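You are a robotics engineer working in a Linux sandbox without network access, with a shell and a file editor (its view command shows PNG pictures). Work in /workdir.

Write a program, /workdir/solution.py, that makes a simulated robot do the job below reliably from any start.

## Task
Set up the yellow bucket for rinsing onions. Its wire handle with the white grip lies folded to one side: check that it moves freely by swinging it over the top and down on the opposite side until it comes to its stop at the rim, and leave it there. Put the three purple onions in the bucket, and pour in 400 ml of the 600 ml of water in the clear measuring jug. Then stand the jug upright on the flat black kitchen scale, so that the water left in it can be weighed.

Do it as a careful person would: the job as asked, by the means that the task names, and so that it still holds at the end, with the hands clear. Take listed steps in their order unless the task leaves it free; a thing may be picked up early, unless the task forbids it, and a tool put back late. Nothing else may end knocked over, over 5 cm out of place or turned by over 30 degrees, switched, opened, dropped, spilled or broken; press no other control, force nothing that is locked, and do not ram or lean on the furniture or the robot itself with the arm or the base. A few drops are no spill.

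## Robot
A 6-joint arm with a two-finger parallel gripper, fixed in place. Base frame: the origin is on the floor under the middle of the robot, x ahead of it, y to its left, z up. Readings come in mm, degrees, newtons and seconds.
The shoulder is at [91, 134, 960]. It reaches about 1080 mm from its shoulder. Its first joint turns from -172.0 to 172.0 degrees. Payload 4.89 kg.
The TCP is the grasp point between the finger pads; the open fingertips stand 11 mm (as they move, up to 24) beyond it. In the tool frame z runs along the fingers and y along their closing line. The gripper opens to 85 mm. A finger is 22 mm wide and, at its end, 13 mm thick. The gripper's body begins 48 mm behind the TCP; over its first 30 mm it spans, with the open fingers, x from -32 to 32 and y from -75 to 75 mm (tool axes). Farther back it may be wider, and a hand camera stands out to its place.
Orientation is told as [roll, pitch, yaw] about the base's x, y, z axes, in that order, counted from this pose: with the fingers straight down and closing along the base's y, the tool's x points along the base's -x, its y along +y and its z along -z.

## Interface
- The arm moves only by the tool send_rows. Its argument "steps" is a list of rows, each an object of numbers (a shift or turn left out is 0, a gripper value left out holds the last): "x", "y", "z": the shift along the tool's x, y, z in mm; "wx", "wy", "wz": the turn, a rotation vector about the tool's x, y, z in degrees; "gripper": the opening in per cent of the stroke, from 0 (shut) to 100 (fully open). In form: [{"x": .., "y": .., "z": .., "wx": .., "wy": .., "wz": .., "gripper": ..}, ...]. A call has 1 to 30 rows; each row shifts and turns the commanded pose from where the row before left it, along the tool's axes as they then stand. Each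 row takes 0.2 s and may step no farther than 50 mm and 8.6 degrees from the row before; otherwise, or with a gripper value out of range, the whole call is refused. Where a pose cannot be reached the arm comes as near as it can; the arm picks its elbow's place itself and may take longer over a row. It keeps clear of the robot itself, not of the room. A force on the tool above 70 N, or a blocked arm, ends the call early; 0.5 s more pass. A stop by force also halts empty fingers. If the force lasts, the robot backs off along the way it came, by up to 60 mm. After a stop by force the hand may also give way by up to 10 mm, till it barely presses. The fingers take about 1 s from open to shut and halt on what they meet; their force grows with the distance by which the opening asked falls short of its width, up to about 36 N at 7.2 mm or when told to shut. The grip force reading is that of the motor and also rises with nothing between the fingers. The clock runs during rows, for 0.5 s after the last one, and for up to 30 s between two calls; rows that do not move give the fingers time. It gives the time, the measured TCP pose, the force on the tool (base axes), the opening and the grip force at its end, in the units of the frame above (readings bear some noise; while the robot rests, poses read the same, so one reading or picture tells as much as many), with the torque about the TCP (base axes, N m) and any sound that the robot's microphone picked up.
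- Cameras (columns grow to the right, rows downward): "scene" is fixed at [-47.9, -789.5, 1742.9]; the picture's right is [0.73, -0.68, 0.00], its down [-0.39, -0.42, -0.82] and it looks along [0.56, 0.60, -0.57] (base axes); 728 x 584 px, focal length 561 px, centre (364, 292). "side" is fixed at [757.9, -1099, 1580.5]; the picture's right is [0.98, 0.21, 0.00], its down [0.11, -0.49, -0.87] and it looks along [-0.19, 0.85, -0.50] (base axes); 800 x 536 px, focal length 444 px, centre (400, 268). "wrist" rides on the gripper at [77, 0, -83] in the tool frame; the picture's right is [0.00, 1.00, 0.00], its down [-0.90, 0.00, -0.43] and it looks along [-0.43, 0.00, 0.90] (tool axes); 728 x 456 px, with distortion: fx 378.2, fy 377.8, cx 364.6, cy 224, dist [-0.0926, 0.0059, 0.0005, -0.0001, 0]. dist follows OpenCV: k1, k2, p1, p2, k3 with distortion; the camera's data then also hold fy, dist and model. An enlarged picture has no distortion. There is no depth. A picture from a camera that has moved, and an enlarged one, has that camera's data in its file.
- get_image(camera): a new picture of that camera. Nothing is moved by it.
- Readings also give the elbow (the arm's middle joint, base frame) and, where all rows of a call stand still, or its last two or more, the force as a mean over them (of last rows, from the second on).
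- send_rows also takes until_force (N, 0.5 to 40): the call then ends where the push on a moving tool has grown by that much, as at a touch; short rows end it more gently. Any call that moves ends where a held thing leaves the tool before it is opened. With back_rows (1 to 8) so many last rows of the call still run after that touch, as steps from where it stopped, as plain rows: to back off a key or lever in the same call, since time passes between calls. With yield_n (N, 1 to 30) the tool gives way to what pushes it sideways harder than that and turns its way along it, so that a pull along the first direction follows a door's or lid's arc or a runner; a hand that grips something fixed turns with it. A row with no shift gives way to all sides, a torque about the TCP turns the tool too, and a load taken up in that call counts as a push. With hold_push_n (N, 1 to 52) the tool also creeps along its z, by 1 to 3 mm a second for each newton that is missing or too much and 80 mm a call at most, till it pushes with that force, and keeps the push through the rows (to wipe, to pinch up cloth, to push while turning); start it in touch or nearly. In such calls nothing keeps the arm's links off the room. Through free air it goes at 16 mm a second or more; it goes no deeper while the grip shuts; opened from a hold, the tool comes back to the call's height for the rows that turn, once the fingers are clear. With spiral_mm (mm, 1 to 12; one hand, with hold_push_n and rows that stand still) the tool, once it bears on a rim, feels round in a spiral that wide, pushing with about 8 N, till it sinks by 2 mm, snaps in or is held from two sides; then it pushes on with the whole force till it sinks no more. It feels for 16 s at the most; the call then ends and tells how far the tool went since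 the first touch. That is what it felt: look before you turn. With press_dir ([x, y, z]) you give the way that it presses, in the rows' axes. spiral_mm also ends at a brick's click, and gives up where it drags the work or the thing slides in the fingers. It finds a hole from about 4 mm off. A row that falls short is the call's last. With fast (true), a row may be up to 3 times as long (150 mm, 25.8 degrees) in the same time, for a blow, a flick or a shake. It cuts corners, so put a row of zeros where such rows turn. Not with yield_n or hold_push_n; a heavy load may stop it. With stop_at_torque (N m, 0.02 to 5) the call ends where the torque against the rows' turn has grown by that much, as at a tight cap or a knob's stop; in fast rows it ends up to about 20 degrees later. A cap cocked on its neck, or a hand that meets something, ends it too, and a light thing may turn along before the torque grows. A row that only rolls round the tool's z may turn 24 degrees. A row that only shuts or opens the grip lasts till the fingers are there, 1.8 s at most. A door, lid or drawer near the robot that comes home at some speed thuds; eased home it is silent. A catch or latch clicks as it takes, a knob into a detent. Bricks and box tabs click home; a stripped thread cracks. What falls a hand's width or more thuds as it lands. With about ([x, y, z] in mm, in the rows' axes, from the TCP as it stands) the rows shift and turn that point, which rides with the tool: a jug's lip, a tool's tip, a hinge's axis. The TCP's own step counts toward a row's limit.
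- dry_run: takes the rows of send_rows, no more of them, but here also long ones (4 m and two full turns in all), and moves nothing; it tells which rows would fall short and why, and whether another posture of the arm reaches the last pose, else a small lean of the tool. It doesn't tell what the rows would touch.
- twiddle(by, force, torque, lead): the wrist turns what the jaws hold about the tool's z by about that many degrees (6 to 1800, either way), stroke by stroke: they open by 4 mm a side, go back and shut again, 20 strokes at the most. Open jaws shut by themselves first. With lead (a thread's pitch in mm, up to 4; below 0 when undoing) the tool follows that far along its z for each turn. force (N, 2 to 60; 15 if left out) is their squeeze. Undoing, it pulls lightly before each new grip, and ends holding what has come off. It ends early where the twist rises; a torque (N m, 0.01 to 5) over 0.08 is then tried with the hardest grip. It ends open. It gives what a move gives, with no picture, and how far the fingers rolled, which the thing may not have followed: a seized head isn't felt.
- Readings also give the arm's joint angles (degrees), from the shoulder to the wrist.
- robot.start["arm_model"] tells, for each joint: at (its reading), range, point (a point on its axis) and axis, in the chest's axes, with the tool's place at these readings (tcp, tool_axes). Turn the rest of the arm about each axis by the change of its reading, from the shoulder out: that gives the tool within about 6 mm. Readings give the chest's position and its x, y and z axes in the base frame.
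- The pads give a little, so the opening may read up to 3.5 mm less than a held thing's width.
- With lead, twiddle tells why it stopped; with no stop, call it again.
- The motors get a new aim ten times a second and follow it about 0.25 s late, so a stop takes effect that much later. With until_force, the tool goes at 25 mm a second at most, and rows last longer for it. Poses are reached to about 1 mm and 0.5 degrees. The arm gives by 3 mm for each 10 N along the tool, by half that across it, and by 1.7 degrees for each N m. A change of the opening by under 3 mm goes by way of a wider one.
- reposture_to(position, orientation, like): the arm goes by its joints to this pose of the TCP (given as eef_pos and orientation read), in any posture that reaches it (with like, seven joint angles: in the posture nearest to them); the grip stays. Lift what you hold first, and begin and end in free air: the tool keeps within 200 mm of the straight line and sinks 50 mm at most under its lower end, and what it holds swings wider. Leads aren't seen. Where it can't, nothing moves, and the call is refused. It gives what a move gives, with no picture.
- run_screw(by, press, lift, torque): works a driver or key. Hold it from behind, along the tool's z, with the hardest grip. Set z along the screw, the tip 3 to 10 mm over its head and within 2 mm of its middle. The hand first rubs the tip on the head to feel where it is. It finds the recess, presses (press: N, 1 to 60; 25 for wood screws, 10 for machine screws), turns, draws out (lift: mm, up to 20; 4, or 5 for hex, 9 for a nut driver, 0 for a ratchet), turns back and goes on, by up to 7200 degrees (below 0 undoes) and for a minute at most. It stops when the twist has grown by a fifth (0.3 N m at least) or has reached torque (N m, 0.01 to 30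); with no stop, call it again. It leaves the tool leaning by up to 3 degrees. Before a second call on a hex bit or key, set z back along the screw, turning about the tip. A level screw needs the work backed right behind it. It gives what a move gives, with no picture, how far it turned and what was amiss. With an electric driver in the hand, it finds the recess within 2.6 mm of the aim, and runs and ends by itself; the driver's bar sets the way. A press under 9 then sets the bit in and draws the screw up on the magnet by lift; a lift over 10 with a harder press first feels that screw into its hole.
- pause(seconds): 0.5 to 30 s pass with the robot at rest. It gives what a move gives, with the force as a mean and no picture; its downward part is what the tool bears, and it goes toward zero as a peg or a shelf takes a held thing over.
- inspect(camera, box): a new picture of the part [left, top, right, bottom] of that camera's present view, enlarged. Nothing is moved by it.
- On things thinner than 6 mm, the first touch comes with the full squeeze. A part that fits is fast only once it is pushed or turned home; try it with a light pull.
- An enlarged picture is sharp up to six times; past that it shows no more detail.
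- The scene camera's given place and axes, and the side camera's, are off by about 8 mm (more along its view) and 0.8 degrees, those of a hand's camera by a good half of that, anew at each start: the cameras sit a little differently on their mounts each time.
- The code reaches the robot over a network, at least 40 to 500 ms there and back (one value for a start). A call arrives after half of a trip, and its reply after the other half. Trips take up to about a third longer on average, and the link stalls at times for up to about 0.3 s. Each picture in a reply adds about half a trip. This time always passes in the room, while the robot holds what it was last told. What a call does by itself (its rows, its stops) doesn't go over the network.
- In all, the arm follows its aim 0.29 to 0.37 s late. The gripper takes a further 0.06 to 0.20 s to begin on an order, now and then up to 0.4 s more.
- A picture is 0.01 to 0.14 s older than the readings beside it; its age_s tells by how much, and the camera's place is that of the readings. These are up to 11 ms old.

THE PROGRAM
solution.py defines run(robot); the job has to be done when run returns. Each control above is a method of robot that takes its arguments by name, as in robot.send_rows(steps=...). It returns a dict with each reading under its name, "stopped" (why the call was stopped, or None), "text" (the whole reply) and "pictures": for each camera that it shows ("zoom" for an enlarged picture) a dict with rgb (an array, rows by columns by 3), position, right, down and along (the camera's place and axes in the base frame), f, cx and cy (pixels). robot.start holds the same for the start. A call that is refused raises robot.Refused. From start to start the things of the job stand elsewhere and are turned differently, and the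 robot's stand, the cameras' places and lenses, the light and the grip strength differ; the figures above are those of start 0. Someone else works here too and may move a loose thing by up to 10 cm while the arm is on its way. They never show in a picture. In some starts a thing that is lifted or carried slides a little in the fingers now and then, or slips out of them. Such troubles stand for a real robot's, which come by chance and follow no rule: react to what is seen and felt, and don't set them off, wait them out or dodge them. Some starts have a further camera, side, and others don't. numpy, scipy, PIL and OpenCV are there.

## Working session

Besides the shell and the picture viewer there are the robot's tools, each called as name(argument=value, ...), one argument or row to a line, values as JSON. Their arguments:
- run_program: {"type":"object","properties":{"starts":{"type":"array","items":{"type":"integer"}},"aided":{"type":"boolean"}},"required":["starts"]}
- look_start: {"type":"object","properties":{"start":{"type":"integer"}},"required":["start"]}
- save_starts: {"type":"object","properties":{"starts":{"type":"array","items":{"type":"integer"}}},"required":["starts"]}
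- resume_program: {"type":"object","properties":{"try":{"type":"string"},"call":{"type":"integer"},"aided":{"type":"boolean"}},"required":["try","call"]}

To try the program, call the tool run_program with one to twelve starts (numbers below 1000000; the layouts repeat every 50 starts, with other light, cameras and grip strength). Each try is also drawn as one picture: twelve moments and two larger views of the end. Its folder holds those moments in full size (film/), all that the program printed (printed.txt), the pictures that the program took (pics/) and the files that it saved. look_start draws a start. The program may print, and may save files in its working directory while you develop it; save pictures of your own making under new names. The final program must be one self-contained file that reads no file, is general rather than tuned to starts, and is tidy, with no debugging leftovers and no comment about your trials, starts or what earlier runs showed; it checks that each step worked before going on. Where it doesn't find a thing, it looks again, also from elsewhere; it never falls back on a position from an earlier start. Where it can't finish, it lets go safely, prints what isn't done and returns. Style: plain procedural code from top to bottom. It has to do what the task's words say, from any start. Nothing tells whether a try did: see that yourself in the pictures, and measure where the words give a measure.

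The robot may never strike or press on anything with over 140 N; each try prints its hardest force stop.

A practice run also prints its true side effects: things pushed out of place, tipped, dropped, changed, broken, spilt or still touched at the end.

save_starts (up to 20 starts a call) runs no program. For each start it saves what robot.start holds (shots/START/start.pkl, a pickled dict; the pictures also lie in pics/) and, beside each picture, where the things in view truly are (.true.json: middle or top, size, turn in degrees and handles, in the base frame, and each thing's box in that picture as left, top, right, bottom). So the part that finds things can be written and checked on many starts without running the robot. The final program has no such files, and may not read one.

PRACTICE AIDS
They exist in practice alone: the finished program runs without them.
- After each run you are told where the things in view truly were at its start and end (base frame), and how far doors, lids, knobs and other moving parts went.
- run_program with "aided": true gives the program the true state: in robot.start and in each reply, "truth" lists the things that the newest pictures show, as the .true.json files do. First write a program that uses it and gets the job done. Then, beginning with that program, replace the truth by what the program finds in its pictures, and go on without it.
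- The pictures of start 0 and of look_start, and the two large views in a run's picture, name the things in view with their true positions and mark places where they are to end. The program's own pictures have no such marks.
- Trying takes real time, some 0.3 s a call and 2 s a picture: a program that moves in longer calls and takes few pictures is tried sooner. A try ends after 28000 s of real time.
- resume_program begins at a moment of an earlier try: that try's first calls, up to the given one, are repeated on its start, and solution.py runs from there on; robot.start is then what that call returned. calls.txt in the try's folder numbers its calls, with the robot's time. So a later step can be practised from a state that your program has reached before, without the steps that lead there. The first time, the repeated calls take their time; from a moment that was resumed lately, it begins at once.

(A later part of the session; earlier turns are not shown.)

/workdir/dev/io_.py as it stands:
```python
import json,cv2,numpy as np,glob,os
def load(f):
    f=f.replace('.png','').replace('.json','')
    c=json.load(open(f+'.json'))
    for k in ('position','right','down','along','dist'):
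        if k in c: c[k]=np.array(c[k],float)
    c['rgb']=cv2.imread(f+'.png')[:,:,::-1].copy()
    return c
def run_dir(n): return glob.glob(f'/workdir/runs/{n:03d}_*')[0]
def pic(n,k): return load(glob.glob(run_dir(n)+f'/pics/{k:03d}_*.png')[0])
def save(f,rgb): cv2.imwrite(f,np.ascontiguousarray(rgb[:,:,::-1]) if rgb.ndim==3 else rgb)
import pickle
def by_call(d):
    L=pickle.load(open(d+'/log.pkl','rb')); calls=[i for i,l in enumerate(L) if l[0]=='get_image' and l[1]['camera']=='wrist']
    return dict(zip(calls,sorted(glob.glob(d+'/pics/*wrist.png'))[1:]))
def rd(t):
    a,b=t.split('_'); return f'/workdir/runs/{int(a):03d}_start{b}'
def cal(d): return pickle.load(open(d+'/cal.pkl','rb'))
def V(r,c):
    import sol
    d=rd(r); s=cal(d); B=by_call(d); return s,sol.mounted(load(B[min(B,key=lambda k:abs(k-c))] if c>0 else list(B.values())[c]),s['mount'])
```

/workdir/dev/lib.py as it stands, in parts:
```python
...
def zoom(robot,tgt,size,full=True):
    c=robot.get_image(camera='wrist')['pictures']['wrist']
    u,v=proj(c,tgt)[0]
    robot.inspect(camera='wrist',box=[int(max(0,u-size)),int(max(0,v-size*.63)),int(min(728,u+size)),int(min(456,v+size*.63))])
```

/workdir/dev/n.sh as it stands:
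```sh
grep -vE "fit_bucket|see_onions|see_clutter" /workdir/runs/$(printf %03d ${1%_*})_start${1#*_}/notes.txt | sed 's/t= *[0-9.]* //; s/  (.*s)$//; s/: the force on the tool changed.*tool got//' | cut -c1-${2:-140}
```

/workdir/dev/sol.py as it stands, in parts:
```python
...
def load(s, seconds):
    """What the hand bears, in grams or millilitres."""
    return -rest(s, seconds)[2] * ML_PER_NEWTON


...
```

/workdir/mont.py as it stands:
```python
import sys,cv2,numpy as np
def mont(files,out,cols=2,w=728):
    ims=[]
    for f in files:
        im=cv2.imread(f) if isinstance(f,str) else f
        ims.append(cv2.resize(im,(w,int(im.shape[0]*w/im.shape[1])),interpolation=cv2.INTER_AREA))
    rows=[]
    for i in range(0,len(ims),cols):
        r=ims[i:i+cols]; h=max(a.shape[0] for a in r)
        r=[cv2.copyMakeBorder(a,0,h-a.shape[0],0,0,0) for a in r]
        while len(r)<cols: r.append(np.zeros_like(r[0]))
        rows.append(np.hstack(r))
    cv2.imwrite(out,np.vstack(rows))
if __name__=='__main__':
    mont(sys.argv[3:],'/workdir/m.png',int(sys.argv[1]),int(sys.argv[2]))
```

```bash
cd /workdir && cat src/45_find.py src/50_steps.py src/60_steps.py; cat dev/logwrap.py dev/v.py
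```

```text
# ---------------------------------------------------------------- going to look

def look_round(s, places):
    rise(s)
    views = []
    for x, y, z, facing, lean in places:
        travel(s, np.array([x, y, z], float), hand_axes(facing, lean))
        views.append(look(s))
    return views


def onions_on_bench(s, views):
    """Each onion once, as seen from most nearly above, the nearest to the robot first."""
    sightings = [(flat_distance(onion, view['place']), onion) for view in views for onion in see_onions(s, view)]
    onions = []
    for _, onion in sorted(sightings, key=lambda sighting: sighting[0]):
        if all(flat_distance(onion, other) > 45 for other in onions):
            onions.append(onion)
    return sorted(onions, key=lambda onion: flat_distance(onion, BASE))


def survey(s):
    """Calibrate the camera on the bench and find the things of the job."""
    views, missing = [], ['the bench']
    for places in ROUNDS:
        views += look_round(s, places)
        if not calibrate(s, views):
            continue
        views = [mounted(view['raw'], s['mount']) for view in views]
        bucket, spout = see_bucket(s, views)
        jug, s['pan'], s['onions'] = see_jug(s, views), see_scale(s, views), onions_on_bench(s, views)
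        found = {'the bucket': bucket, 'the jug': jug, 'the scale': s['pan'], 'the onions': s['onions'] or None}
        missing = [name for name, place in found.items() if place is None]
        if not missing and len(s['onions']) >= ONIONS:
            break
    if missing:
        raise Unfinished(' and '.join(missing) + ' could not be found')
    s['bucket'], s['jug'] = {'foot': bucket, 'spout': spout}, {'foot': jug, 'facing': None}
    s['clutter'] = see_clutter(s, views)


def find_bucket(s, with_spout=False):
    """Measure the bucket afresh; its spout takes at least two views that agree."""
    rise(s)
    bucket, views = s['bucket'], []
    for turn in (0, 70, -70, 140, -140, 0):
        go_to_view(s, bucket['foot'] + HINGE_HEIGHT * UP, bearing(bucket['foot'] - BASE) + turn, 20, 360)
        view = look(s)
        foot, _ = see_bucket(s, [view])
        if foot is None:
            continue
        views = views + [view] if flat_distance(foot, bucket['foot']) < 8 else [view]
        bucket['foot'] = foot
        if not with_spout:
            return
        foot, spout = see_bucket(s, views) if len(views) > 1 else (None, None)
        if spout is not None:
            bucket.update(foot=foot, spout=spout)
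            return
    raise Unfinished('the bucket could not be found again')


def bucket_in_place(s, view, leeway):
    """Whether a view shows the bucket near where it was; if so, its place is noted."""
    foot = fit_bucket(s, outline_rays(s, [view]), s['bucket']['foot'], s['bucket']['spout'])
    if foot is None or flat_distance(foot, s['bucket']['foot']) > leeway:
        return False
    s['bucket']['foot'] = foot
    return True


def find_grip(s, likely):
    """On which side the handle lies, as a turn from the spout (0 or 180); None if that is not clear.

    The rim may hide the far side from the hand. The handle lies there if it is neither seen on the
    near side nor standing up.
    """
    bucket, bare = s['bucket'], []
    for turn in (likely, 180 - likely):
        side = bucket['spout'] + turn
        if not go_to_view(s, grip_middle(bucket, side), side + 180, 30, 230, 90):
            continue
        view = look(s)
        if not bucket_in_place(s, view, 12):
            return None
        if see_grip(s, view, side):
            return turn
        if see_bare_wall(s, view, side):
            bare.append(turn)
    if len(bare) == 1 and go_to_view(s, bucket['foot'] + HINGE_HEIGHT * UP, bearing(bucket['foot'] - BASE), 10, 360, 180):
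        if see_free_mouth(s, look(s)):
            return 180 - bare[0]
    return None


def find_onions(s):
    """Search the bench again for onions. False if there are none."""
    for places in ROUNDS:
        s['onions'] = onions_on_bench(s, look_round(s, places))
        if s['onions']:
            return True
    return False


def sight_onion(s):
    """Look from where the hand is for the first onion, and note where it is; None if it is gone."""
    onion, *others = s['onions']
    seen = [place for place in see_onions(s, look(s)) if all(flat_distance(place, other) > 35 for other in others)]
    onion = min(seen, key=lambda place: flat_distance(place, onion), default=None)
    s['onions'] = others if onion is None else [onion] + others
    return onion


def count_onions_in_bucket(s):
    count = 0
    for turn in (0, 120):
        go_to_view(s, s['bucket']['foot'] + ONION_RADIUS * UP, hand_facing(s) + turn, 0, 440, 180)
        view = look(s)
        foot, _ = see_bucket(s, [view])
        if foot is not None:
            s['bucket']['foot'] = foot
            count = max(count, len(see_onions(s, view, in_bucket=True)))
        if count >= ONIONS:
            break
    return count


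def find_jug(s):
    """Measure the jug afresh, and the bearing of its handle from at least three views that agree."""
    rise(s)
    jug, scores = s['jug'], []
    jug['facing'] = None
    for turn, slant in 2 * ((150, 0), (90, 15), (0, 10), (-90, 15), (-150, 0)):
        go_to_view(s, jug['foot'] + JUG_WATER_HEIGHT * UP, bearing(jug['foot'] - BASE) + turn, slant, 320)
        view = look(s)
        foot = see_jug(s, [view])
        if foot is None:
            foot, view = see_jug(s, look_round(s, ROUNDS[len(scores) % 2])), None
        if foot is None:
            continue
        if flat_distance(foot, jug['foot']) > 6:
            scores = []
        jug['foot'] = foot
        if view is not None:
            scores.append(handle_scores(s, view, foot))
        if len(scores) >= 3:
            jug['facing'] = best_bearing(np.mean(scores, axis=0))
            if jug['facing'] is not None:
                return
    raise Unfinished("the jug's handle could not be made out")


def jug_in_place(s):
    """Look from where the hand is whether the jug still stands where it was measured."""
    foot = see_jug(s, [look(s)], s['jug']['foot'], (100, 100), least=0.008)
    return foot is not None and flat_distance(foot, s['jug']['foot']) < 5


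def find_scale(s):
    for turn in (0, 60, -60):
        go_to_view(s, s['pan'], bearing(s['pan'] - BASE) + turn, 15, 380)
        pan = see_scale(s, [look(s)])
        if pan is not None:
            s['pan'] = pan
            return
    raise Unfinished('the scale could not be found again')


# ---------------------------------------------------------------- the bucket's handle

def handle_pose(bucket, style, angle, reach, opening, lean):
    """The pose and opening that bring the lower finger's tip to a point of SWING.

    The fingers straddle the wire style['spot'] degrees round its bow from the grip, where the
    bucket's spout is not in the way, and the hand may sway along the wire to stay within reach.
    """
    side, hinge = heading(bucket['facing']), heading(bucket['facing'] + 90)
    a, spot, slope = np.radians([angle, style['spot'], angle - lean])
    outwards = np.cos(spot) * (np.sin(a) * side + np.cos(a) * UP) + np.sin(spot) * hinge
    falling = np.cos(a) * side - np.sin(a) * UP
    along = np.sin(slope) * falling - np.cos(slope) * outwards
    closing = style['roll'] * (np.cos(slope) * falling + np.sin(slope) * outwards)
    axes = np.stack([np.cross(closing, along), closing, along], 1) @ about_y(style['sway'])
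    tip = [-11.0 * np.sign(style['sway']), style['roll'] * opening / 2 * np.clip(angle / 12, -1, 1),
           24.0 - 13.0 * (opening / OPEN) ** 3]
    return bucket['foot'] + HINGE_HEIGHT * UP + reach * outwards - axes @ tip, axes, opening


def swing_pose(bucket, style, station):
    """The pose at a row of SWING, or between two, with the leans that the arm can reach."""
    columns = (*SWING.T[:3], style['leans'])
    return handle_pose(bucket, style, *(np.interp(station, range(len(SWING)), c) for c in columns))


def reachable_leans(bucket, style):
    """For each row of SWING, the nearest lean that the arm can reach; None if one has none."""
    leans = []
    for station, (angle, reach, opening, wish) in enumerate(SWING):
        leeway = 16 if UNDER <= station <= LIFTED else 44
        for change in sorted(range(-leeway, leeway + 1, 4), key=abs):
            if inverse(*handle_pose(bucket, style, angle, reach + 4, opening, wish + change)[:2]) is not None:
                leans.append(wish + change)
                break
        else:
            return None
    return np.array(leans)


def plan_swing(s):
    """Where to take the wire and how to hold the hand.

    A finger that leans too little, or is too near the hinge, pushes the light bucket away.
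    """
    bucket, styles = s['bucket'], []
    for spot, side, roll, sway in itertools.product((30, 38, 46, 54), (1, -1), (1, -1), range(-48, 49, 12)):
        style = {'spot': side * spot, 'roll': roll, 'sway': sway, 'leans': None}
        style['leans'] = reachable_leans(bucket, style)
        if style['leans'] is not None:
            miss = np.abs(style['leans'] - SWING[:, 3])
            styles.append((spot ** 3 / 3500 + miss[UNDER:OVER].mean() + miss.mean() + 0.15 * abs(sway), style))
    for _, style in sorted(styles, key=lambda entry: entry[0]):
        poses = [swing_pose(bucket, style, station) for station in np.arange(0, CLEAR + 0.1, 0.5)]
        path = joint_path(poses)
        if path is not None and min(clearance(s, q, pose[2], pads=False) for q, pose in zip(path, poses)) > 3:
            return style
    raise Unfinished("the bucket's handle is out of reach")


def swing_along(s, style, first, last, step, **options):
    """Go from one row of SWING to another. False if cut short."""
    def pose_at(share):
        return swing_pose(s['bucket'], style, first + share * (last - first))
    return (move(s, *pose_at(0)[:2], step=step, **options)
            and follow(s, paced(pose_at, step, 4.0), **options))


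def carry_handle_over(s):
    """Lift the wire on a finger, carry it over the top and lower it to its stop. False if cut short."""
    style = plan_swing(s)
    if not (travel(s, *swing_pose(s['bucket'], style, 0)[:2]) and bucket_in_place(s, look(s), 6)
            and swing_along(s, style, 0, BESIDE, 10, until_force=4) and bucket_in_place(s, look(s), 6)):
        return False
    if not (swing_along(s, style, BESIDE, UNDER, 4) and swing_along(s, style, UNDER, LIFTED, 5)
            and swing_along(s, style, LIFTED, OVER, 8) and bucket_in_place(s, look(s), 25)):
        set_fingers(s, OPEN)
        return False
    leans = reachable_leans(s['bucket'], style)
    if leans is not None:
        style['leans'][OVER + 1:] = leans[OVER + 1:]
    if swing_along(s, style, OVER, DOWN, 6, until_force=4):
        return swing_along(s, style, DOWN, CLEAR, 8)
    position = measured_pose(s)[0]
    move(s, position + 18 * heading(bearing(position - s['bucket']['foot'])), step=6)
    return False


def swing_handle(s):
    """Swing the handle from the side where it lies to the other, and see that it lies there."""
    bucket, folded, measured = s['bucket'], None, s['bucket']['spout'] is not None
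    for _ in range(6):
        if not measured:
            find_bucket(s, with_spout=True)
        lies = find_grip(s, 0 if folded is None else 180 - folded)
        folded = lies if folded is None else folded
        if lies is not None and lies != folded:
            return
        if lies is None and (measured or folded is None):
            measured = False
            continue
        bucket['facing'] = bucket['spout'] + folded
        measured = carry_handle_over(s)
    raise Unfinished("the handle is not seen to lie on the opposite side")


# ---------------------------------------------------------------- the onions

def plan_onion_grasp(s, onion, blocked):
    """The hand's axes that leave most room around an onion, unlike those that were blocked."""
    roll, best = measured_joints(s)[5], None
    for lean, facing in itertools.product((0, 12, -12, 24, -24, 36), range(-180, 180, 15)):
        axes = hand_axes(facing, lean)
        path = joint_path([(onion - back * axes[:, 2], axes) for back in (0, 40, 85, 130)])
        if path is None:
            continue
        gap = min(clearance(s, q, ignore=onion) for q in path)
        score = min(gap, 15) + 0.3 * min(gap, 40) - 0.3 * abs(lean) - abs(path[0, 5] - roll) / 50
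        score -= 20 * sum(abs(axes[:, 1] @ other[:, 1]) > 0.85 for other in blocked)
        if best is None or score > best[0]:
            best = (score, axes)
    if best is None:
        raise Unfinished('an onion is out of reach')
    return best[1]


def holds_onion(s):
    return 40 < finger_gap(s) < 78


def take_onion(s, blocked):
    """Close in on the first onion, looking again at each stage, and lift it. False if that failed."""
    onion = s['onions'][0]
    axes = plan_onion_grasp(s, onion, blocked)
    if not travel(s, onion - 130 * axes[:, 2], axes):
        return False
    for back in (55, 3, None):
        before, onion = onion, sight_onion(s)
        if onion is None or flat_distance(onion, before) > 15:
            return False
        if back and not move(s, onion - back * axes[:, 2], step=20, until_force=5):
            blocked.append(axes)
            return False
    s['taken_at'] = measured_pose(s)
    set_fingers(s, 0)
    if not holds_onion(s):
        blocked.append(axes)
        return False
    s['held'], s['onions'] = np.array([[0, 0, 3, ONION_RADIUS + 3]]), s['onions'][1:]
    return move(s, onion - 130 * axes[:, 2], step=20) and holds_onion(s)


def plan_release(s):
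    """The lowest pose in the bucket to let an onion go."""
    foot, roll, best = s['bucket']['foot'], measured_joints(s)[5], None
    for lean, facing, shift in itertools.product((0, 10, -10), range(-180, 180, 20), (15, 35)):
        axes, lowest = hand_axes(facing, lean), None
        for height in (320, 260, 200, *range(150, 50, -15)):
            place = foot + shift * heading(facing) + height * UP
            q = inverse(place, axes)
            if q is None or clearance(s, q) < 12:
                break
            lowest = (height + abs(q[5] - roll) / 20 + 0.3 * abs(lean), place, axes)
        if lowest and (best is None or lowest[0] < best[0]):
            best = lowest
    if best is None or best[1][2] > foot[2] + 200:
        raise Unfinished('the hand cannot reach down into the bucket')
    return best[1:]


def lay_onion_in_bucket(s):
    """Carry the held onion down into the bucket and let it go. False if it slipped on the way."""
    for attempt in range(4):
        if attempt:
            find_bucket(s)
        place, axes = plan_release(s)
        above = np.append(place[:2], s['bench'] + 320)
        if travel(s, above, axes) and bucket_in_place(s, look(s), 8):
            move(s, place, step=20, until_force=3)
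            if measured_pose(s)[0][2] < place[2] + 45:
                set_fingers(s, OPEN)
                s['held'] = None
                move(s, above)
                return True
        set_fingers(s, 0)
        if not holds_onion(s):
            return False
    raise Unfinished('the hand does not get into the bucket')


def load_onions(s):
    """Put the onions in the bucket one by one, and count them there."""
    laid, blocked = 0, []
    for _ in range(12):
        if laid >= ONIONS or not s['onions']:
            count = count_onions_in_bucket(s)
            if count >= ONIONS:
                return
            if not find_onions(s):
                if laid >= ONIONS:
                    return
                raise Unfinished(f'only {count} onions are in the bucket, and no more are to be seen')
            laid = count
        if take_onion(s, blocked) and lay_onion_in_bucket(s):
            laid, blocked = laid + 1, []
        else:
            s['held'] = None
            set_fingers(s, OPEN)
            rise(s, 200)
    raise Unfinished('an onion could not be taken')


import pickle, traceback, time as _time, inspect as _inspect
_run = run
_notes = []
_W = [None]
def _fmt(v):
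    if isinstance(v, np.ndarray): return str(np.round(v, 1).tolist()) if v.size < 7 else 'arr'
    if isinstance(v, (float, np.floating)): return '%.1f' % v
    if isinstance(v, (list, tuple)): return '[' + ','.join(_fmt(x) for x in v[:6]) + ']'
    if isinstance(v, dict): return 'view' if 'rgb' in v else '{' + ','.join(f'{k}:{_fmt(x)}' for k, x in v.items() if k != 'leans') + '}'
    return 'fn' if callable(v) else str(v)
def _trace(name):
    f = globals()[name]
    def g(*a, **k):
        t = _time.process_time(); r = f(*a, **k); w = _W[0]
        _notes.append(f"{len(w.log)-1:4d} t={w.log[-1][2].get('t', 0):6.1f} {name} -> {_fmt(r)}  ({_time.process_time()-t:.1f}s)")
        if name == 'survey': pickle.dump({k: a[0][k] for k in ('wood', 'mount', 'bench')}, open('cal.pkl', 'wb'))
        return r
    globals()[name] = g
for _n in [n for n, f in list(globals().items()) if _inspect.isfunction(f) and (n.startswith(('see_', 'find_', 'take_', 'count_', 'lay_', 'carry_', 'plan_swing', 'plan_hold', 'plan_pour', 'plan_release', 'measure_')) or n in ('survey', 'calibrate', 'fit_bucket', 'bucket_in_place', 'jug_in_place', 'grip_lies_at', 'best_bearing', 'load', 'set_down', 'sight_onion'))]: _trace(_n)
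class _Log:
    def __init__(self, robot): self._r = robot; self.start = robot.start; self.Refused = robot.Refused; self.log = [('start', {}, {k: v for k, v in robot.start.items() if k != 'pictures'})]
    def __getattr__(self, name):
        f = getattr(self._r, name)
        def call(**kw):
            r = f(**kw)
            self.log.append((name, kw, {k: v for k, v in r.items() if k != 'pictures'}))
            if r.get('stopped'): _notes.append(f"{len(self.log)-1:4d} STOP {r['stopped']} at {r.get('eef_pos')} gap {r.get('gripper_width')}")
            return r
        return call
def run(robot):
    w = _W[0] = _Log(robot)
    try: _run(w)
    finally:
        pickle.dump(w.log, open('log.pkl', 'wb')); open('notes.txt', 'w').write('\n'.join(_notes) + '\n')
import sys; sys.path.insert(0,'/workdir/dev'); sys.path.insert(0,'/workdir')
import os
if os.path.exists("/workdir/m.png"): os.remove("/workdir/m.png")
import io_,mont
fs=[]
for a in sys.argv[3:]:
    r,cs=a.split(':'); B=io_.by_call(io_.rd(r)); fs+=[B[min(B,key=lambda k:abs(k-int(c)))] if int(c)>0 else list(B.values())[int(c)] for c in cs.split(',')]
mont.mont(fs,'/workdir/m.png',int(sys.argv[1]),int(sys.argv[2]))
```

```bash
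cd /workdir && sh dev/n.sh 23_35 | tail -40; cat runs/023_start35/printed.txt | tail; ls runs/023_start35 runs/023_start35/film
```

```text
 160 sight_onion -> [544.5, -233.0, 928.2]
 163 sight_onion -> [535.6, -233.9, 928.2]
 165 take_onion -> True
 165 plan_release -> [[637.2, 225.3, 973.2],arr]
 168 bucket_in_place -> True
 169 STOP stopped in row 15 at [636.4, 224.3, 976.9] gap 61.9
 171 lay_onion_in_bucket -> True
 174 see_bucket -> [[630.6, 209.9, 898.2],346.9]
 174 count_onions_in_bucket -> 3
 177 see_scale -> [667.0, -500.0, 917.2]
 177 find_scale -> None
 181 see_jug -> [661.0, -240.5, 898.2]
 184 see_jug -> [661.0, -240.5, 898.2]
 187 see_jug -> [661.0, -240.5, 898.2]
 187 best_bearing -> -0.6
 187 find_jug -> None
 187 plan_pour -> {aim:[639.3, 204.9, 898.2],pull:[-75.1, -27.6, -0.0],spout:150,hold:{slant:0,roll:0}}
 187 plan_hold -> {slant:0,roll:0}
 190 see_jug -> [660.0, -240.0, 898.2]
 190 jug_in_place -> True
 193 see_jug -> [663.0, -243.0, 898.2]
 193 jug_in_place -> True
 195 load -> 5.1
 198 load -> 750.3
 198 take_jug -> None
 198 plan_pour -> {aim:[638.3, 216.3, 898.2],pull:[-112.6, -41.4, -0.0],spout:-140,hold:{slant:0,roll:0}}
 202 see_bucket -> [None,None]
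 203 load -> 162.1
 207 load -> 156.0
 210 load -> 142.7
 213 load -> 153.9
 216 load -> 152.9
 219 load -> 160.0
 222 load -> 169.2
 225 load -> 171.3
 228 load -> 153.9
 231 load -> 150.9
 233 load -> 162.1
 238 STOP stopped in row 3 at [760.9, -240.7, 1072.4] gap 22.0
 240 set_down -> False
poured 0 ml
Not done: pour the water, stand the jug on the scale. Why: 0 ml were poured.
runs/023_start35:
cal.pkl
calls.txt
film
film.png
log.pkl
notes.txt
pics
printed.txt
solution.py

runs/023_start35/film:
00_0s.png
01_25s.png
02_67s.png
03_88s.png
04_118s.png
05_151s.png
06_192s.png
07_254s.png
08_319s.png
09_379s.png
10_484s.png
11_585s.png
```

```bash
cd /workdir && python3 - <<'E'
import pickle
L=pickle.load(open('runs/023_start35/log.pkl','rb'))
for i,(n,kw,r) in enumerate(L):
    if i>=187 and i<=243:
        print(i,n,len(kw.get('steps',[])),{k:v for k,v in kw.items() if k!='steps'},r.get('t'),r.get('eef_pos'),r.get('orientation'),r.get('wrist_force'),r.get('wrist_torque'),r.get('gripper_width'),r.get('gripper_force'),r.get('stopped'), r.get('sound'))
print(L[199][2]['text']); print(L[200][2]['text'])
E
```

```text
187 get_image 0 {'camera': 'wrist'} None None None None None None None None None
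188 send_rows 24 {} 400.2 [755.9, -241.3, 1117.5] [0.2, 0.0, 179.4] [0.9, -0.7, -0.2] [0.03, -0.02, 0.01] 85.3 0.0 None None
189 pause 0 {'seconds': 0.5} 401.3 [755.8, -241.3, 1117.6] [0.2, 0.1, 179.5] [-0.2, -0.3, -0.1] [0.04, -0.02, -0.01] 85.3 0.1 None None
190 get_image 0 {'camera': 'wrist'} None None None None None None None None None
191 send_rows 5 {'until_force': 3} 404.4 [755.4, -241.4, 1060.0] [0.2, 0.0, 179.5] [-0.3, 0.0, -0.6] [0.0, 0.0, 0.01] 85.3 0.1 None None
192 pause 0 {'seconds': 0.5} 405.4 [755.3, -241.4, 1060.0] [0.2, 0.0, 179.5] [0.1, 1.0, -0.4] [0.01, 0.01, 0.0] 85.3 0.1 None None
193 get_image 0 {'camera': 'wrist'} None None None None None None None None None
194 send_rows 6 {'until_force': 3} 408.8 [756.7, -242.3, 998.3] [0.2, 0.0, 179.5] [-0.1, -0.5, 0.0] [0.01, -0.02, -0.02] 85.3 0.0 None None
195 pause 0 {'seconds': 3} 412.4 [756.5, -242.0, 998.5] [0.2, 0.0, 179.5] [-0.8, -0.5, -0.2] [-0.02, 0.01, -0.02] 85.3 0.0 None None
196 send_rows 1 {} 414.8 [756.6, -241.9, 998.6] [0.1, 0.0, 179.4] [0.5, 1.1, -0.3] [0.08, -0.02, -0.02] 22.0 30.5 None None
197 send_rows 7 {} 417.0 [757.2, -242.4, 1022.8] [0.1, -0.1, 179.5] [-0.1, -0.2, -8.5] [0.01, -0.7, 0.0] 22.0 30.7 None None
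198 pause 0 {'seconds': 3} 420.6 [757.3, -242.2, 1022.9] [0.1, -0.1, 179.5] [-0.9, 0.0, -7.9] [0.0, -0.7, -0.01] 22.0 30.8 None None
199 send_rows 30 {} 431.3 [704.4, 122.2, 1317.4] [0.0, 0.0, -154.2] [-0.2, -1.2, -0.8] [-0.05, 0.0, 0.0] 22.0 31.0 None None
200 send_rows 12 {} 434.5 [652.8, 283.2, 1282.3] [-0.3, 0.4, -140.2] [0.8, 0.1, -1.1] [-0.02, 0.01, 0.0] 22.0 31.0 None None
201 pause 0 {'seconds': 0.5} 435.5 [652.9, 283.4, 1282.3] [-0.3, 0.3, -140.2] [0.5, -0.1, -1.6] [-0.04, 0.02, 0.04] 22.0 30.7 None None
202 get_image 0 {'camera': 'wrist'} None None None None None None None None None
203 pause 0 {'seconds': 15} 451.5 [653.0, 283.4, 1282.3] [-0.3, 0.3, -140.2] [0.2, 0.1, -1.2] [-0.03, -0.01, -0.01] 22.0 30.9 None None
204 send_rows 21 {} 456.5 [761.3, 320.3, 1351.1] [0.3, 35.7, -139.5] [-0.8, 0.1, -1.7] [-0.07, 0.08, -0.02] 22.0 30.7 None None
205 send_rows 8 {} 458.8 [757.7, 317.7, 1354.8] [0.0, 40.9, -140.2] [-0.5, -0.5, -1.3] [-0.07, 0.08, 0.02] 22.0 30.5 None None
206 pause 0 {'seconds': 4} 463.4 [757.7, 317.6, 1354.7] [0.0, 40.9, -140.2] [0.0, 0.5, -2.4] [-0.05, 0.09, -0.01] 22.0 30.5 None None
207 pause 0 {'seconds': 3} 466.9 [757.7, 317.6, 1354.7] [0.0, 40.9, -140.2] [0.0, 0.6, -1.0] [-0.08, 0.09, 0.02] 22.0 31.2 None None
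208 send_rows 7 {} 469.1 [753.2, 311.5, 1358.8] [0.0, 46.0, -139.8] [1.0, 0.5, -2.3] [-0.09, 0.1, -0.01] 22.0 30.9 None None
209 pause 0 {'seconds': 4} 473.6 [753.0, 311.6, 1358.8] [0.1, 46.0, -140.0] [0.4, 0.7, -2.6] [-0.1, 0.11, -0.01] 22.0 30.6 None None
210 pause 0 {'seconds': 3} 477.2 [753.0, 311.7, 1358.8] [0.1, 46.0, -140.0] [0.1, -0.1, -1.0] [-0.1, 0.11, 0.01] 22.0 30.7 None None
211 send_rows 7 {} 479.4 [745.1, 307.7, 1361.4] [-0.1, 50.9, -140.1] [-0.9, -0.7, -1.5] [-0.08, 0.14, 0.01] 22.0 30.9 None None
212 pause 0 {'seconds': 4} 483.9 [745.2, 307.8, 1361.3] [-0.1, 50.9, -140.1] [0.3, -0.1, -1.8] [-0.08, 0.14, -0.03] 22.0 30.7 None None
213 pause 0 {'seconds': 3} 487.5 [745.2, 307.8, 1361.3] [-0.1, 50.9, -140.1] [0.6, 0.6, -2.2] [-0.07, 0.12, 0.01] 22.0 30.5 None None
214 send_rows 8 {} 489.8 [738.7, 301.0, 1360.9] [0.4, 56.3, -139.4] [-0.1, -0.5, -1.0] [-0.09, 0.11, -0.04] 22.0 30.7 None None
215 pause 0 {'seconds': 4} 494.3 [738.7, 301.0, 1361.0] [0.4, 56.3, -139.4] [-0.5, 1.1, -1.1] [-0.1, 0.14, 0.01] 22.0 30.6 None None
216 pause 0 {'seconds': 3} 497.9 [738.7, 301.0, 1361.0] [0.4, 56.3, -139.4] [-0.2, -0.3, -2.5] [-0.09, 0.11, -0.01] 22.0 30.9 None None
217 send_rows 8 {} 500.2 [731.1, 293.9, 1360.4] [0.0, 61.0, -140.4] [0.5, -0.6, -1.6] [-0.08, 0.1, -0.01] 22.0 31.3 None None
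218 pause 0 {'seconds': 4} 504.8 [731.0, 293.9, 1360.4] [-0.1, 61.0, -140.4] [-0.3, 0.6, -2.5] [-0.12, 0.14, -0.03] 22.0 30.7 None None
219 pause 0 {'seconds': 3} 508.4 [731.0, 293.9, 1360.4] [-0.1, 61.0, -140.4] [0.4, 0.1, -0.8] [-0.13, 0.15, -0.03] 22.0 30.7 None None
220 send_rows 8 {} 510.7 [723.4, 287.5, 1358.9] [-0.3, 65.8, -140.1] [0.0, -0.3, -1.0] [-0.11, 0.11, 0.0] 22.0 31.1 None None
221 pause 0 {'seconds': 4} 515.2 [723.3, 287.6, 1359.0] [-0.2, 65.8, -140.1] [0.4, -0.4, -3.3] [-0.11, 0.11, -0.03] 22.0 31.1 None None
222 pause 0 {'seconds': 3} 518.8 [723.3, 287.6, 1359.0] [-0.2, 65.8, -140.1] [0.1, 0.2, -1.7] [-0.13, 0.12, -0.01] 22.0 30.8 None None
223 send_rows 7 {} 521.0 [714.8, 279.3, 1356.2] [-0.2, 70.9, -140.2] [-0.2, -0.4, -1.4] [-0.09, 0.11, 0.0] 22.0 30.6 None None
224 pause 0 {'seconds': 4} 525.5 [714.8, 279.3, 1356.2] [-0.3, 70.9, -140.3] [0.4, 0.6, -1.1] [-0.12, 0.16, -0.01] 22.0 30.7 None None
225 pause 0 {'seconds': 3} 529.0 [714.8, 279.3, 1356.2] [-0.3, 70.9, -140.3] [-0.8, -0.1, -1.2] [-0.09, 0.13, -0.02] 22.0 31.0 None None
226 send_rows 8 {} 531.4 [702.4, 272.6, 1350.6] [0.2, 76.0, -139.8] [0.2, 0.2, -1.7] [-0.14, 0.15, 0.03] 22.0 31.0 None None
227 pause 0 {'seconds': 4} 535.9 [702.4, 272.6, 1350.7] [0.2, 76.0, -139.9] [0.8, -0.7, -2.1] [-0.1, 0.13, -0.01] 22.0 30.8 None None
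228 pause 0 {'seconds': 3} 539.5 [702.4, 272.6, 1350.7] [0.2, 76.0, -139.9] [-0.5, 0.2, -1.9] [-0.15, 0.12, 0.02] 22.0 30.3 None None
229 send_rows 7 {} 541.6 [694.8, 262.3, 1351.9] [0.0, 81.0, -139.8] [0.3, 0.4, -1.8] [-0.1, 0.18, 0.01] 22.0 31.1 None None
230 pause 0 {'seconds': 4} 546.2 [695.2, 262.8, 1351.4] [-0.1, 81.0, -139.9] [0.1, -0.9, -1.3] [-0.12, 0.13, 0.01] 22.0 30.4 None None
231 pause 0 {'seconds': 3} 549.8 [695.3, 262.8, 1351.4] [-0.1, 81.0, -139.9] [-0.7, 0.0, -0.7] [-0.08, 0.15, 0.02] 22.0 30.9 None None
232 send_rows 29 {} 556.4 [652.0, 279.6, 1282.4] [0.2, 0.4, -140.2] [0.5, 0.5, -1.4] [-0.06, 0.02, 0.0] 22.0 30.7 None None
233 pause 0 {'seconds': 10} 567.0 [651.7, 279.8, 1282.0] [0.2, 0.1, -140.2] [-0.1, -0.5, -2.3] [-0.09, -0.01, -0.02] 22.0 30.4 None None
234 send_rows 30 {} 574.5 [753.6, -242.3, 1138.9] [-0.1, 0.2, 179.1] [-0.6, -0.2, -1.6] [0.0, -0.01, -0.03] 22.0 30.8 None None
235 send_rows 4 {} 576.0 [759.2, -240.5, 1074.0] [0.4, 1.1, 179.6] [-2.2, 0.0, 34.5] [-0.01, -0.02, 0.05] 22.0 30.5 None None
236 pause 0 {'seconds': 0.5} 577.0 [759.2, -240.5, 1074.0] [0.4, 1.1, 179.6] [-0.6, 0.1, 33.2] [0.01, -0.02, -0.01] 22.0 30.8 None None
237 get_image 0 {'camera': 'wrist'} None None None None None None None None None
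238 send_rows 14 {'until_force': 3} 578.3 [760.9, -240.7, 1072.4] [0.1, 0.8, 179.6] [-1.0, 0.1, -1.2] [-0.01, 0.05, -0.02] 22.0 30.8 stopped in row 3: the force on the tool changed by as much as was asked; the commanded pose now lies on the row's line, as far along as the tool got None
239 send_rows 1 {} 580.2 [760.2, -240.8, 1072.8] [-0.4, 0.1, 179.6] [0.2, -1.0, 0.4] [-0.03, 0.01, -0.01] 85.3 0.1 None None
240 send_rows 9 {} 582.8 [759.6, -238.4, 1192.5] [-0.4, 0.1, 179.6] [0.2, 0.6, -0.4] [0.01, 0.03, -0.01] 85.3 0.1 None None
241 send_rows 1 {} 583.7 [759.6, -238.3, 1192.5] [-0.4, 0.1, 179.6] [0.3, 0.3, 0.4] [0.02, 0.02, 0.0] 85.3 0.1 None None
242 send_rows 5 {} 585.4 [754.0, -237.2, 1237.2] [-0.3, 0.1, 179.6] [-0.1, -0.2, 0.4] [-0.03, -0.02, -0.01] 85.3 0.0 None None
t: 431.3
eef_pos: [704.4, 122.2, 1317.4]
orientation: [0.0, 0.0, -154.2]
wrist_force: [-0.2, -1.2, -0.8]
wrist_torque: [-0.05, 0.0, 0.0]
gripper_width: 22.0
gripper_force: 31.0
joint angles: [-1.1, 34.1, 0.0, 16.7, 50.8, 90.0, 153.1]
elbow: [296.6, -1.2, 1313.2]
joints allow a turn about the tool's z of: [20.0, -320.0]
chest position: [-0.1, -0.1, 960.2]
chest axes: [[1.0, 0.0001, 0.0], [-0.0001, 1.0, 0.0], [0.0, 0.0, 1.0]]
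t: 434.5
eef_pos: [652.8, 283.2, 1282.3]
orientation: [-0.3, 0.4, -140.2]
wrist_force: [0.8, 0.1, -1.1]
wrist_torque: [-0.02, 0.01, 0.0]
gripper_width: 22.0
gripper_force: 31.0
joint angles: [13.6, 27.8, 0.0, 33.6, 61.5, 89.6, 153.8]
elbow: [251.5, 54.4, 1335.7]
joints allow a turn about the tool's z of: [20.0, -320.0]
chest position: [-0.1, -0.1, 960.2]
chest axes: [[1.0, 0.0, 0.0], [0.0, 1.0, 0.0], [0.0, 0.0, 1.0]]
```

View /workdir/runs/023_start35/film.png

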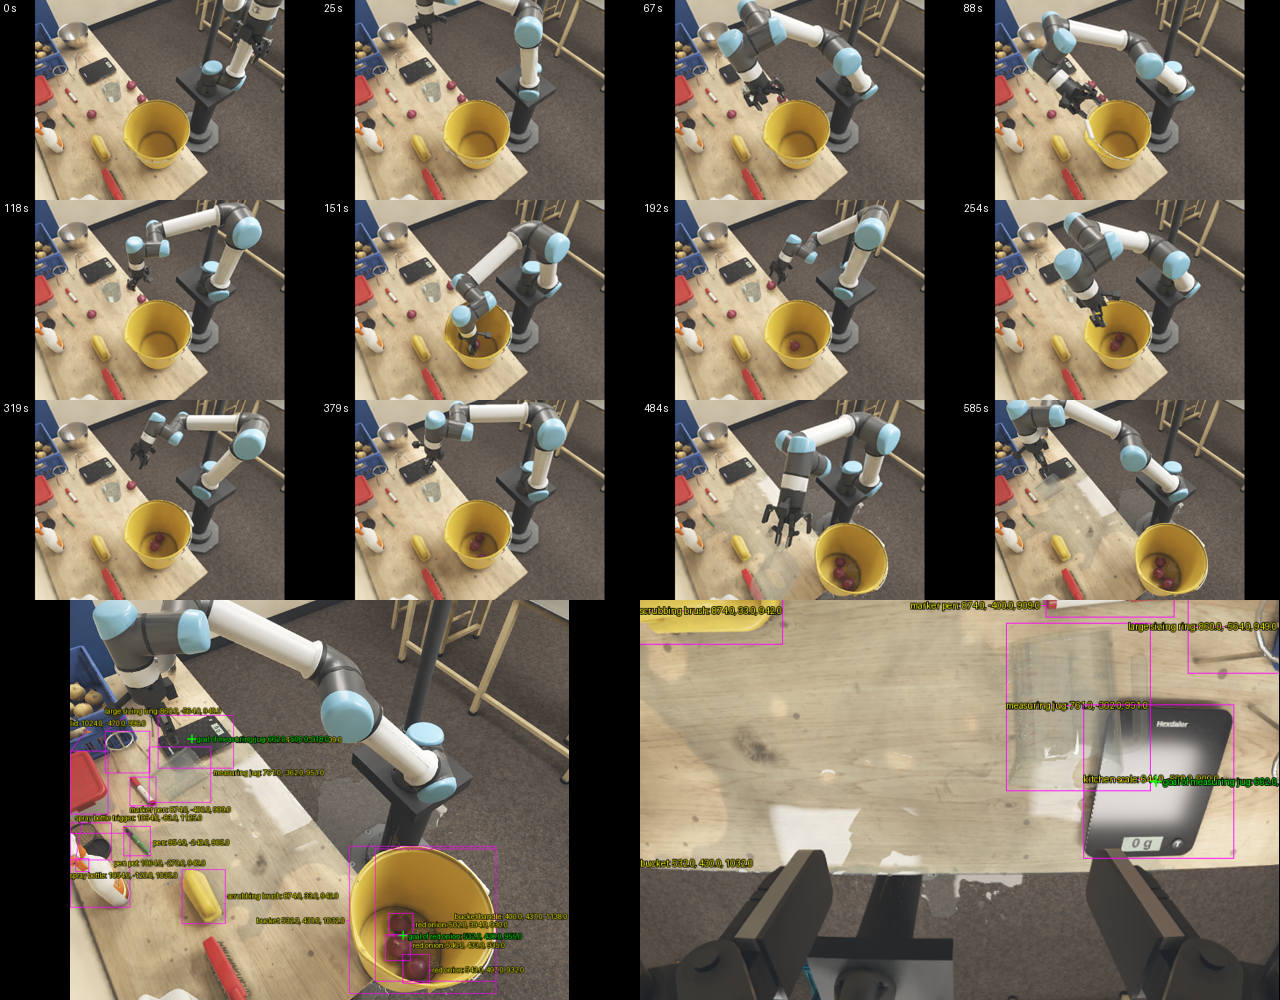

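```bash
cd /workdir && sh dev/n.sh 23_35 110 | sed -n 14,62p | grep -vE "plan_release|bucket_in_place"; python3 - <<'E'
import pickle,glob,numpy as np
for d in sorted(glob.glob('runs/02[23]_start*')):
    L=pickle.load(open(d+'/log.pkl','rb'))
    out=[]
    for i,(n,kw,r) in enumerate(L):
        if n=='pause' and abs(r['gripper_width']-22)<3 and r['gripper_force']>10 and kw['seconds']>=3:
            T=np.array(r['wrist_torque']);F=r['mean force']
            out.append('%d:%.0f/%.0f'%(r['orientation'][1],-F[2]*102,1000*np.hypot(*T[:2])/-F[2])); g=r['gripper_force']
    print(d,g if out else None,' '.join(out[:4]),'...',out[-1:] )
E
```

```text
  45 carry_handle_over -> True
  48 see_grip -> True
  48 find_grip -> 180
  51 sight_onion -> [533.0, -105.3, 928.2]
  54 sight_onion -> [532.8, -105.3, 928.2]
  57 sight_onion -> [533.6, -108.4, 928.2]
  59 take_onion -> True
  65 lay_onion_in_bucket -> True
  68 sight_onion -> [536.5, -233.2, 928.2]
  71 sight_onion -> [543.2, -232.9, 928.2]
  74 sight_onion -> [499.0, -234.8, 928.2]
  74 take_onion -> False
  79 sight_onion -> [533.4, -233.7, 928.2]
  79 take_onion -> False
  84 sight_onion -> [536.1, -233.4, 928.2]
  87 sight_onion -> [543.3, -233.0, 928.2]
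  90 sight_onion -> None
  90 take_onion -> False
  95 sight_onion -> [829.4, -181.3, 928.2]
  98 sight_onion -> [829.4, -181.4, 928.2]
 101 sight_onion -> [828.1, -184.4, 928.2]
 103 take_onion -> True
 107 STOP stopped in row 15 at [606.3, 188.6, 975.9] gap 56.7
 109 lay_onion_in_bucket -> True
 112 see_bucket -> [[631.9, 211.7, 898.2],347.9]
 115 see_bucket -> [[629.7, 212.3, 898.2],346.5]
 115 count_onions_in_bucket -> 2
 130 find_onions -> True
 133 sight_onion -> [536.8, -233.2, 928.2]
 136 sight_onion -> [542.0, -232.9, 928.2]
 139 sight_onion -> [524.2, -234.0, 928.2]
 139 take_onion -> False
 144 sight_onion -> [536.9, -233.4, 928.2]
 147 sight_onion -> [556.2, -232.4, 928.2]
 147 take_onion -> False
 152 sight_onion -> [535.7, -233.3, 928.2]
 152 take_onion -> False
 157 sight_onion -> [536.2, -233.4, 928.2]
 160 sight_onion -> [544.5, -233.0, 928.2]
 163 sight_onion -> [535.6, -233.9, 928.2]
 165 take_onion -> True
runs/022_start0 36.0 0:757/93 0:755/94 39:771/46 39:764/43 ... ['0:365/97']
runs/022_start17 None  ... []
runs/022_start44 None  ... []
runs/022_start46 None  ... []
runs/023_start17 37.6 0:767/93 0:761/90 40:744/45 40:769/45 ... ['0:366/85']
runs/023_start24 36.5 0:748/97 0:760/92 -41:760/42 -41:771/45 ... ['0:351/99']
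runs/023_start35 30.4 0:751/95 0:162/20 40:161/65 40:156/79 ... ['0:162/57']
runs/023_start44 None  ... []
runs/023_start45 20.6 0:364/10 1:406/16 1:269/16 0:9/157 ... ['0:340/26']
runs/023_start46 33.4 0:754/95 0:765/96 41:756/51 41:761/44 ... ['0:365/87']
runs/023_start48 40.7 0:757/94 0:761/88 41:764/42 41:769/39 ... ['0:359/92']
runs/023_start8 38.2 0:426/19 0:424/21 0:769/92 0:758/95 ... ['0:351/91']
```

```bash
cd /workdir && sh dev/n.sh 23_45 120 | awk '/find_scale/{f=1} f' | head -60; echo; sh dev/n.sh 23_44 120 | awk '/find_scale/{f=1} f' | head -24; cat dev/io_.py; ls dev runs
```

```text
 105 find_scale -> None
 109 see_jug -> [566.5, -215.0, 900.3]
 112 see_jug -> [566.5, -215.0, 900.3]
 115 see_jug -> [566.5, -215.0, 900.3]
 115 best_bearing -> -48.2
 115 find_jug -> None
 115 plan_pour -> {aim:[631.7, 327.9, 900.3],pull:[-103.4, -60.9, -0.0],spout:160,hold:{slant:0,roll:0}}
 115 plan_hold -> {slant:0,roll:0}
 118 see_jug -> [565.5, -214.5, 900.3]
 118 jug_in_place -> True
 121 see_jug -> [567.0, -214.5, 900.3]
 121 jug_in_place -> True
 123 load -> -4.1
 126 load -> 363.9
 127 STOP stopped in row 3 at [630.6, -285.7, 1026.1] gap 21.8
 132 see_jug -> [574.0, -227.0, 900.3]
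 135 see_jug -> [574.0, -228.5, 900.3]
 138 see_jug -> [574.0, -228.5, 900.3]
 138 best_bearing -> -46.3
 138 find_jug -> None
 138 plan_pour -> {aim:[631.7, 334.8, 900.3],pull:[-172.3, -101.5, -0.0],spout:-160,hold:{slant:0,roll:180}}
 138 plan_hold -> {slant:0,roll:180}
 141 see_jug -> [574.5, -228.0, 900.3]
 141 jug_in_place -> True
 144 see_jug -> [574.5, -228.0, 900.3]
 144 jug_in_place -> True
 146 load -> -16.3
 149 load -> 405.7
 150 STOP stopped in row 3 at [639.2, -296.9, 1026.3] gap 22.1
 155 see_jug -> [584.5, -236.0, 900.3]
 158 see_jug -> [584.5, -236.0, 900.3]
 161 see_jug -> [584.5, -236.0, 900.3]
 161 best_bearing -> -45.1
 161 find_jug -> None
 161 plan_pour -> {aim:[631.7, 334.8, 900.3],pull:[-172.3, -101.5, -0.0],spout:-160,hold:{slant:0,roll:180}}
 161 plan_hold -> {slant:0,roll:180}
 164 see_jug -> [585.0, -235.5, 900.3]
 164 jug_in_place -> True
 167 see_jug -> [585.0, -235.5, 900.3]
 167 jug_in_place -> True
 169 load -> 10.2
 172 load -> 269.1
 173 STOP stopped in row 3 at [651.5, -303.2, 1026.3] gap 22.1
 178 see_jug -> [593.5, -245.0, 900.3]
 181 see_jug -> [593.5, -245.0, 900.3]
 184 see_jug -> [593.5, -245.0, 900.3]
 184 best_bearing -> -44.7
 184 find_jug -> None
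 184 plan_pour -> {aim:[631.7, 334.8, 900.3],pull:[-172.3, -101.5, -0.0],spout:-160,hold:{slant:0,roll:180}}
 184 plan_hold -> {slant:0,roll:180}
 187 see_jug -> [594.0, -244.5, 900.3]
 187 jug_in_place -> True
 190 see_jug -> [594.0, -244.5, 900.3]
 190 jug_in_place -> True
 192 load -> -13.3
 195 load -> 9.2
 196 STOP stopped in row 3 at [661.7, -312.3, 1023.3] gap 21.4
 201 see_jug -> [604.0, -254.0, 900.3]
 204 see_jug -> [604.0, -255.5, 900.3]
 207 see_jug -> [604.0, -255.5, 900.3]

 100 find_scale -> None
 104 see_jug -> [547.0, -300.5, 898.5]
 107 see_jug -> [547.0, -300.5, 898.5]
 110 see_jug -> [547.0, -300.5, 898.5]
 110 best_bearing -> 90.3
 110 find_jug -> None
 110 plan_pour -> {aim:[655.8, 244.2, 898.5],pull:[-110.6, -46.7, -0.0],spout:160,hold:{slant:0,roll:0}}
 110 plan_hold -> {slant:0,roll:0}
 113 see_jug -> [546.0, -300.0, 898.5]
 113 jug_in_place -> True
 116 see_jug -> [457.5, -232.5, 898.5]
 116 jug_in_place -> False
 121 see_jug -> [547.0, -300.5, 898.5]
 124 see_jug -> [547.0, -300.5, 898.5]
 127 see_jug -> [547.0, -300.5, 898.5]
 127 best_bearing -> 90.4
 127 find_jug -> None
 127 plan_pour -> {aim:[655.8, 244.2, 898.5],pull:[-110.6, -46.7, -0.0],spout:160,hold:{slant:0,roll:0}}
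 127 plan_hold -> {slant:0,roll:0}
 130 see_jug -> [547.5, -300.0, 898.5]
 130 jug_in_place -> True
 133 see_jug -> [457.5, -234.0, 898.5]
 133 jug_in_place -> False
 138 see_jug -> [547.0, -300.5, 898.5]
import json,cv2,numpy as np,glob,os
def load(f):
    f=f.replace('.png','').replace('.json','')
    c=json.load(open(f+'.json'))
    for k in ('position','right','down','along','dist'):
        if k in c: c[k]=np.array(c[k],float)
    c['rgb']=cv2.imread(f+'.png')[:,:,::-1].copy()
    return c
def run_dir(n): return glob.glob(f'/workdir/runs/{n:03d}_*')[0]
def pic(n,k): return load(glob.glob(run_dir(n)+f'/pics/{k:03d}_*.png')[0])
def save(f,rgb): cv2.imwrite(f,np.ascontiguousarray(rgb[:,:,::-1]) if rgb.ndim==3 else rgb)
import pickle
def by_call(d):
    L=pickle.load(open(d+'/log.pkl','rb')); calls=[i for i,l in enumerate(L) if l[0]=='get_image' and l[1]['camera']=='wrist']
    return dict(zip(calls,sorted(glob.glob(d+'/pics/*wrist.png'))[1:]))
def rd(t):
    a,b=t.split('_'); return f'/workdir/runs/{int(a):03d}_start{b}'
def cal(d): return pickle.load(open(d+'/cal.pkl','rb'))
def V(r,c):
    import sol
    d=rd(r); s=cal(d); B=by_call(d); return s,sol.mounted(load(B[min(B,key=lambda k:abs(k-c))] if c>0 else list(B.values())[c]),s['mount'])
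dev:
aided1.py
aided2.py
aided3.py
aided4.py
cal5.npy
calib_all.py
core0.py
dbg_c.py
dbg_col.py
dbg_h.py
dbg_jug.py
dbg_jug2.py
dbg_jug3.py
dbg_o.py
dbg_s.py
io_.py
kin.py
lib.py
logwrap.py
mv.py
n.sh
overlay.py
plan_all.py
planswing.py
probe1.py
rimfit.py
showlog.py
slice.py
sol.py
t_on.py
test_see.py
truthdata.py
v.py
vis0.py

runs:
004_start0
005_start7
006_start7
007_start4
007_start7
008_start0
009_start44
010_start44
011_start44
012_start6
013_start0
013_start12
013_start38
013_start41
013_start44
013_start46
014_start0
014_start46
015_start38
016_start38
017_start0
017_start36
017_start41
017_start44
017_start46
018_start0
018_start41
018_start44
018_start46
018_start7
019_start7
020_start0
020_start12
020_start31
020_start41
020_start44
020_start7
021_start0
021_start17
021_start44
021_start46
022_start0
022_start17
022_start44
022_start46
023_start17
023_start24
023_start35
023_start44
023_start45
023_start46
023_start48
023_start8
```

```bash
cd /workdir && ls runs/009_start44/pics runs/010_start44/pics runs/011_start44/pics runs/012_start6/pics | head -80; ls shots | head -3; ls shots/0 shots/0/pics; python3 -c "
import json,glob
f=glob.glob('shots/0/pics/*scene.true.json')[0]
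for t in json.load(open(f)) if isinstance(json.load(open(f)),list) else json.load(open(f)).get('things',[]):
    if 'jug' in str(t) and 'goal' not in str(t): print(t)
"; cat dev/probe1.py | head -40
```

```text
runs/009_start44/pics:
000_scene.json
000_scene.png
000_side.json
000_side.png
000_wrist.json
000_wrist.png

runs/010_start44/pics:
000_scene.json
000_scene.png
000_side.json
000_side.png
000_wrist.json
000_wrist.png
004_wrist.json
004_wrist.png
008_wrist.json
008_wrist.png
012_wrist.json
012_wrist.png
016_wrist.json
016_wrist.png
020_wrist.json
020_wrist.png
024_wrist.json
024_wrist.png
028_wrist.json
028_wrist.png
032_wrist.json
032_wrist.png
037_wrist.json
037_wrist.png
050_wrist.json
050_wrist.png
054_wrist.json
054_wrist.png
068_wrist.json
068_wrist.png
072_wrist.json
072_wrist.png
084_wrist.json
084_wrist.png
087_wrist.json
087_wrist.png
098_wrist.json
098_wrist.png
102_zoom.json
102_zoom.png
105_zoom.json
105_zoom.png
109_zoom.json
109_zoom.png
112_wrist.json
112_wrist.png
121_wrist.json
121_wrist.png
145_wrist.json
145_wrist.png
146_side.json
146_side.png
166_wrist.json
166_wrist.png
167_side.json
167_side.png
179_wrist.json
179_wrist.png
180_zoom.json
180_zoom.png

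runs/011_start44/pics:
000_scene.json
000_scene.png
000_side.json
000_side.png
000_wrist.json
000_wrist.png
001_side.json
001_side.png
006_side.json
0
1
10
shots/0:
pics
start.pkl

shots/0/pics:
000_scene.json
000_scene.png
000_scene.true.json
000_side.json
000_side.png
000_side.true.json
000_wrist.json
000_wrist.png
000_wrist.true.json
{'name': 'measuring jug', 'centre': [583.0, -273.0, 972.0], 'size': [173.0, 120.0, 145.0], 'yaw': 48.0, 'tilt': 0, 'foot_top_z': [900.0, 1045.0], 'handles': [[637.0, -213.0, 980.0]], 'box': [389, 330, 453, 430]}
def T(r,n): return [o for o in r['truth'] if o['name']==n]
def corner_pose(foot,az,r,z,lean,sway,roll):
    o=heading(az); l=np.radians(lean)
    along=-np.cos(l)*UP-np.sin(l)*o; across=np.cos(l)*o-np.sin(l)*UP
    c=roll*across; axes=np.stack([np.cross(c,along),c,along],1)@about_y(sway)
    tip=np.array([-11*np.sign(sway),roll*42.5,11])
    return foot+r*o+z*UP-axes@tip,axes
def run(robot):
    r=robot.start
    s={'robot':robot,'reading':r,'held':None,'clutter':None,'mount':np.zeros(6),'bench':900.}
    s['pose']=measured_pose(s)
    def update(r):
        b=T(r,'bucket')[0]
        s['bucket']={'foot':np.array(b['centre'][:2]+[900.]),'facing':wrapped(b['yaw']+90)}
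        return T(r,'bucket handle')[0]
    h=update(r); print(h); j=T(r,'measuring jug')[0]
    s['jug']={'foot':np.array(j['centre'][:2]+[900.])-15*heading(j['yaw']),'facing':j['yaw']}
    s['onions']=[]
    def trial(spot,lean,sway,R,z0,z1):
        b=s['bucket']; az=b['facing']+spot
        for roll in (1,-1):
            P=[corner_pose(b['foot'],az,rr,zz,lean,sway*roll,roll) for rr,zz in((165,320),(165,z0),(R,z0),(R,z1))]
            if joint_path(P) is not None: break
        else: print('unreach',spot,lean,sway); return
        travel(s,*P[0]); move(s,*P[1],step=20); move(s,*P[2],step=4)
        if z1!=z0: move(s,*P[3],step=4)
        f=rest(s,0.5)
        h=update(robot.get_image(camera='scene')); d=s['bucket']['foot']-b['foot']
        print(spot,lean,sway,R,z0,z1,'push',round(-d@heading(az),1),'side',round(d@heading(az+90),1),'h',h['centre'][2],'err',(measured_pose(s)[0]-s['pose'][0]).round(1),'F',f.round(1))
        move(s,*corner_pose(b['foot'],az,170,z1-8,lean,sway*roll,roll),step=8); move(s,*P[0],step=25)
        update(robot.get_image(camera='scene'))
    for R in (135,132,129): trial(45,44,36,R,222,278)
    for R in (143,138,133): trial(-35,44,36,R,222,278)
    for R in (142,137): trial(62,44,36,R,222,278)
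    for R in (149,144,139,134): trial(0,29,0,R,218,278)
    for z,R in ((200,122),(222,124),(240,126),(255,128)): trial(100,50,20,R,z,z)
```

```bash
cd /workdir && rm -f m.png && python3 -c "
import mont,glob
fs=sorted(glob.glob('runs/010_start44/pics/*zoom.png'))[:3]+sorted(glob.glob('runs/011_start44/pics/*zoom.png'))[:3]
print(fs); mont.mont(fs,'m.png',3,560)"
```

```text
['runs/010_start44/pics/102_zoom.png', 'runs/010_start44/pics/105_zoom.png', 'runs/010_start44/pics/109_zoom.png']
```

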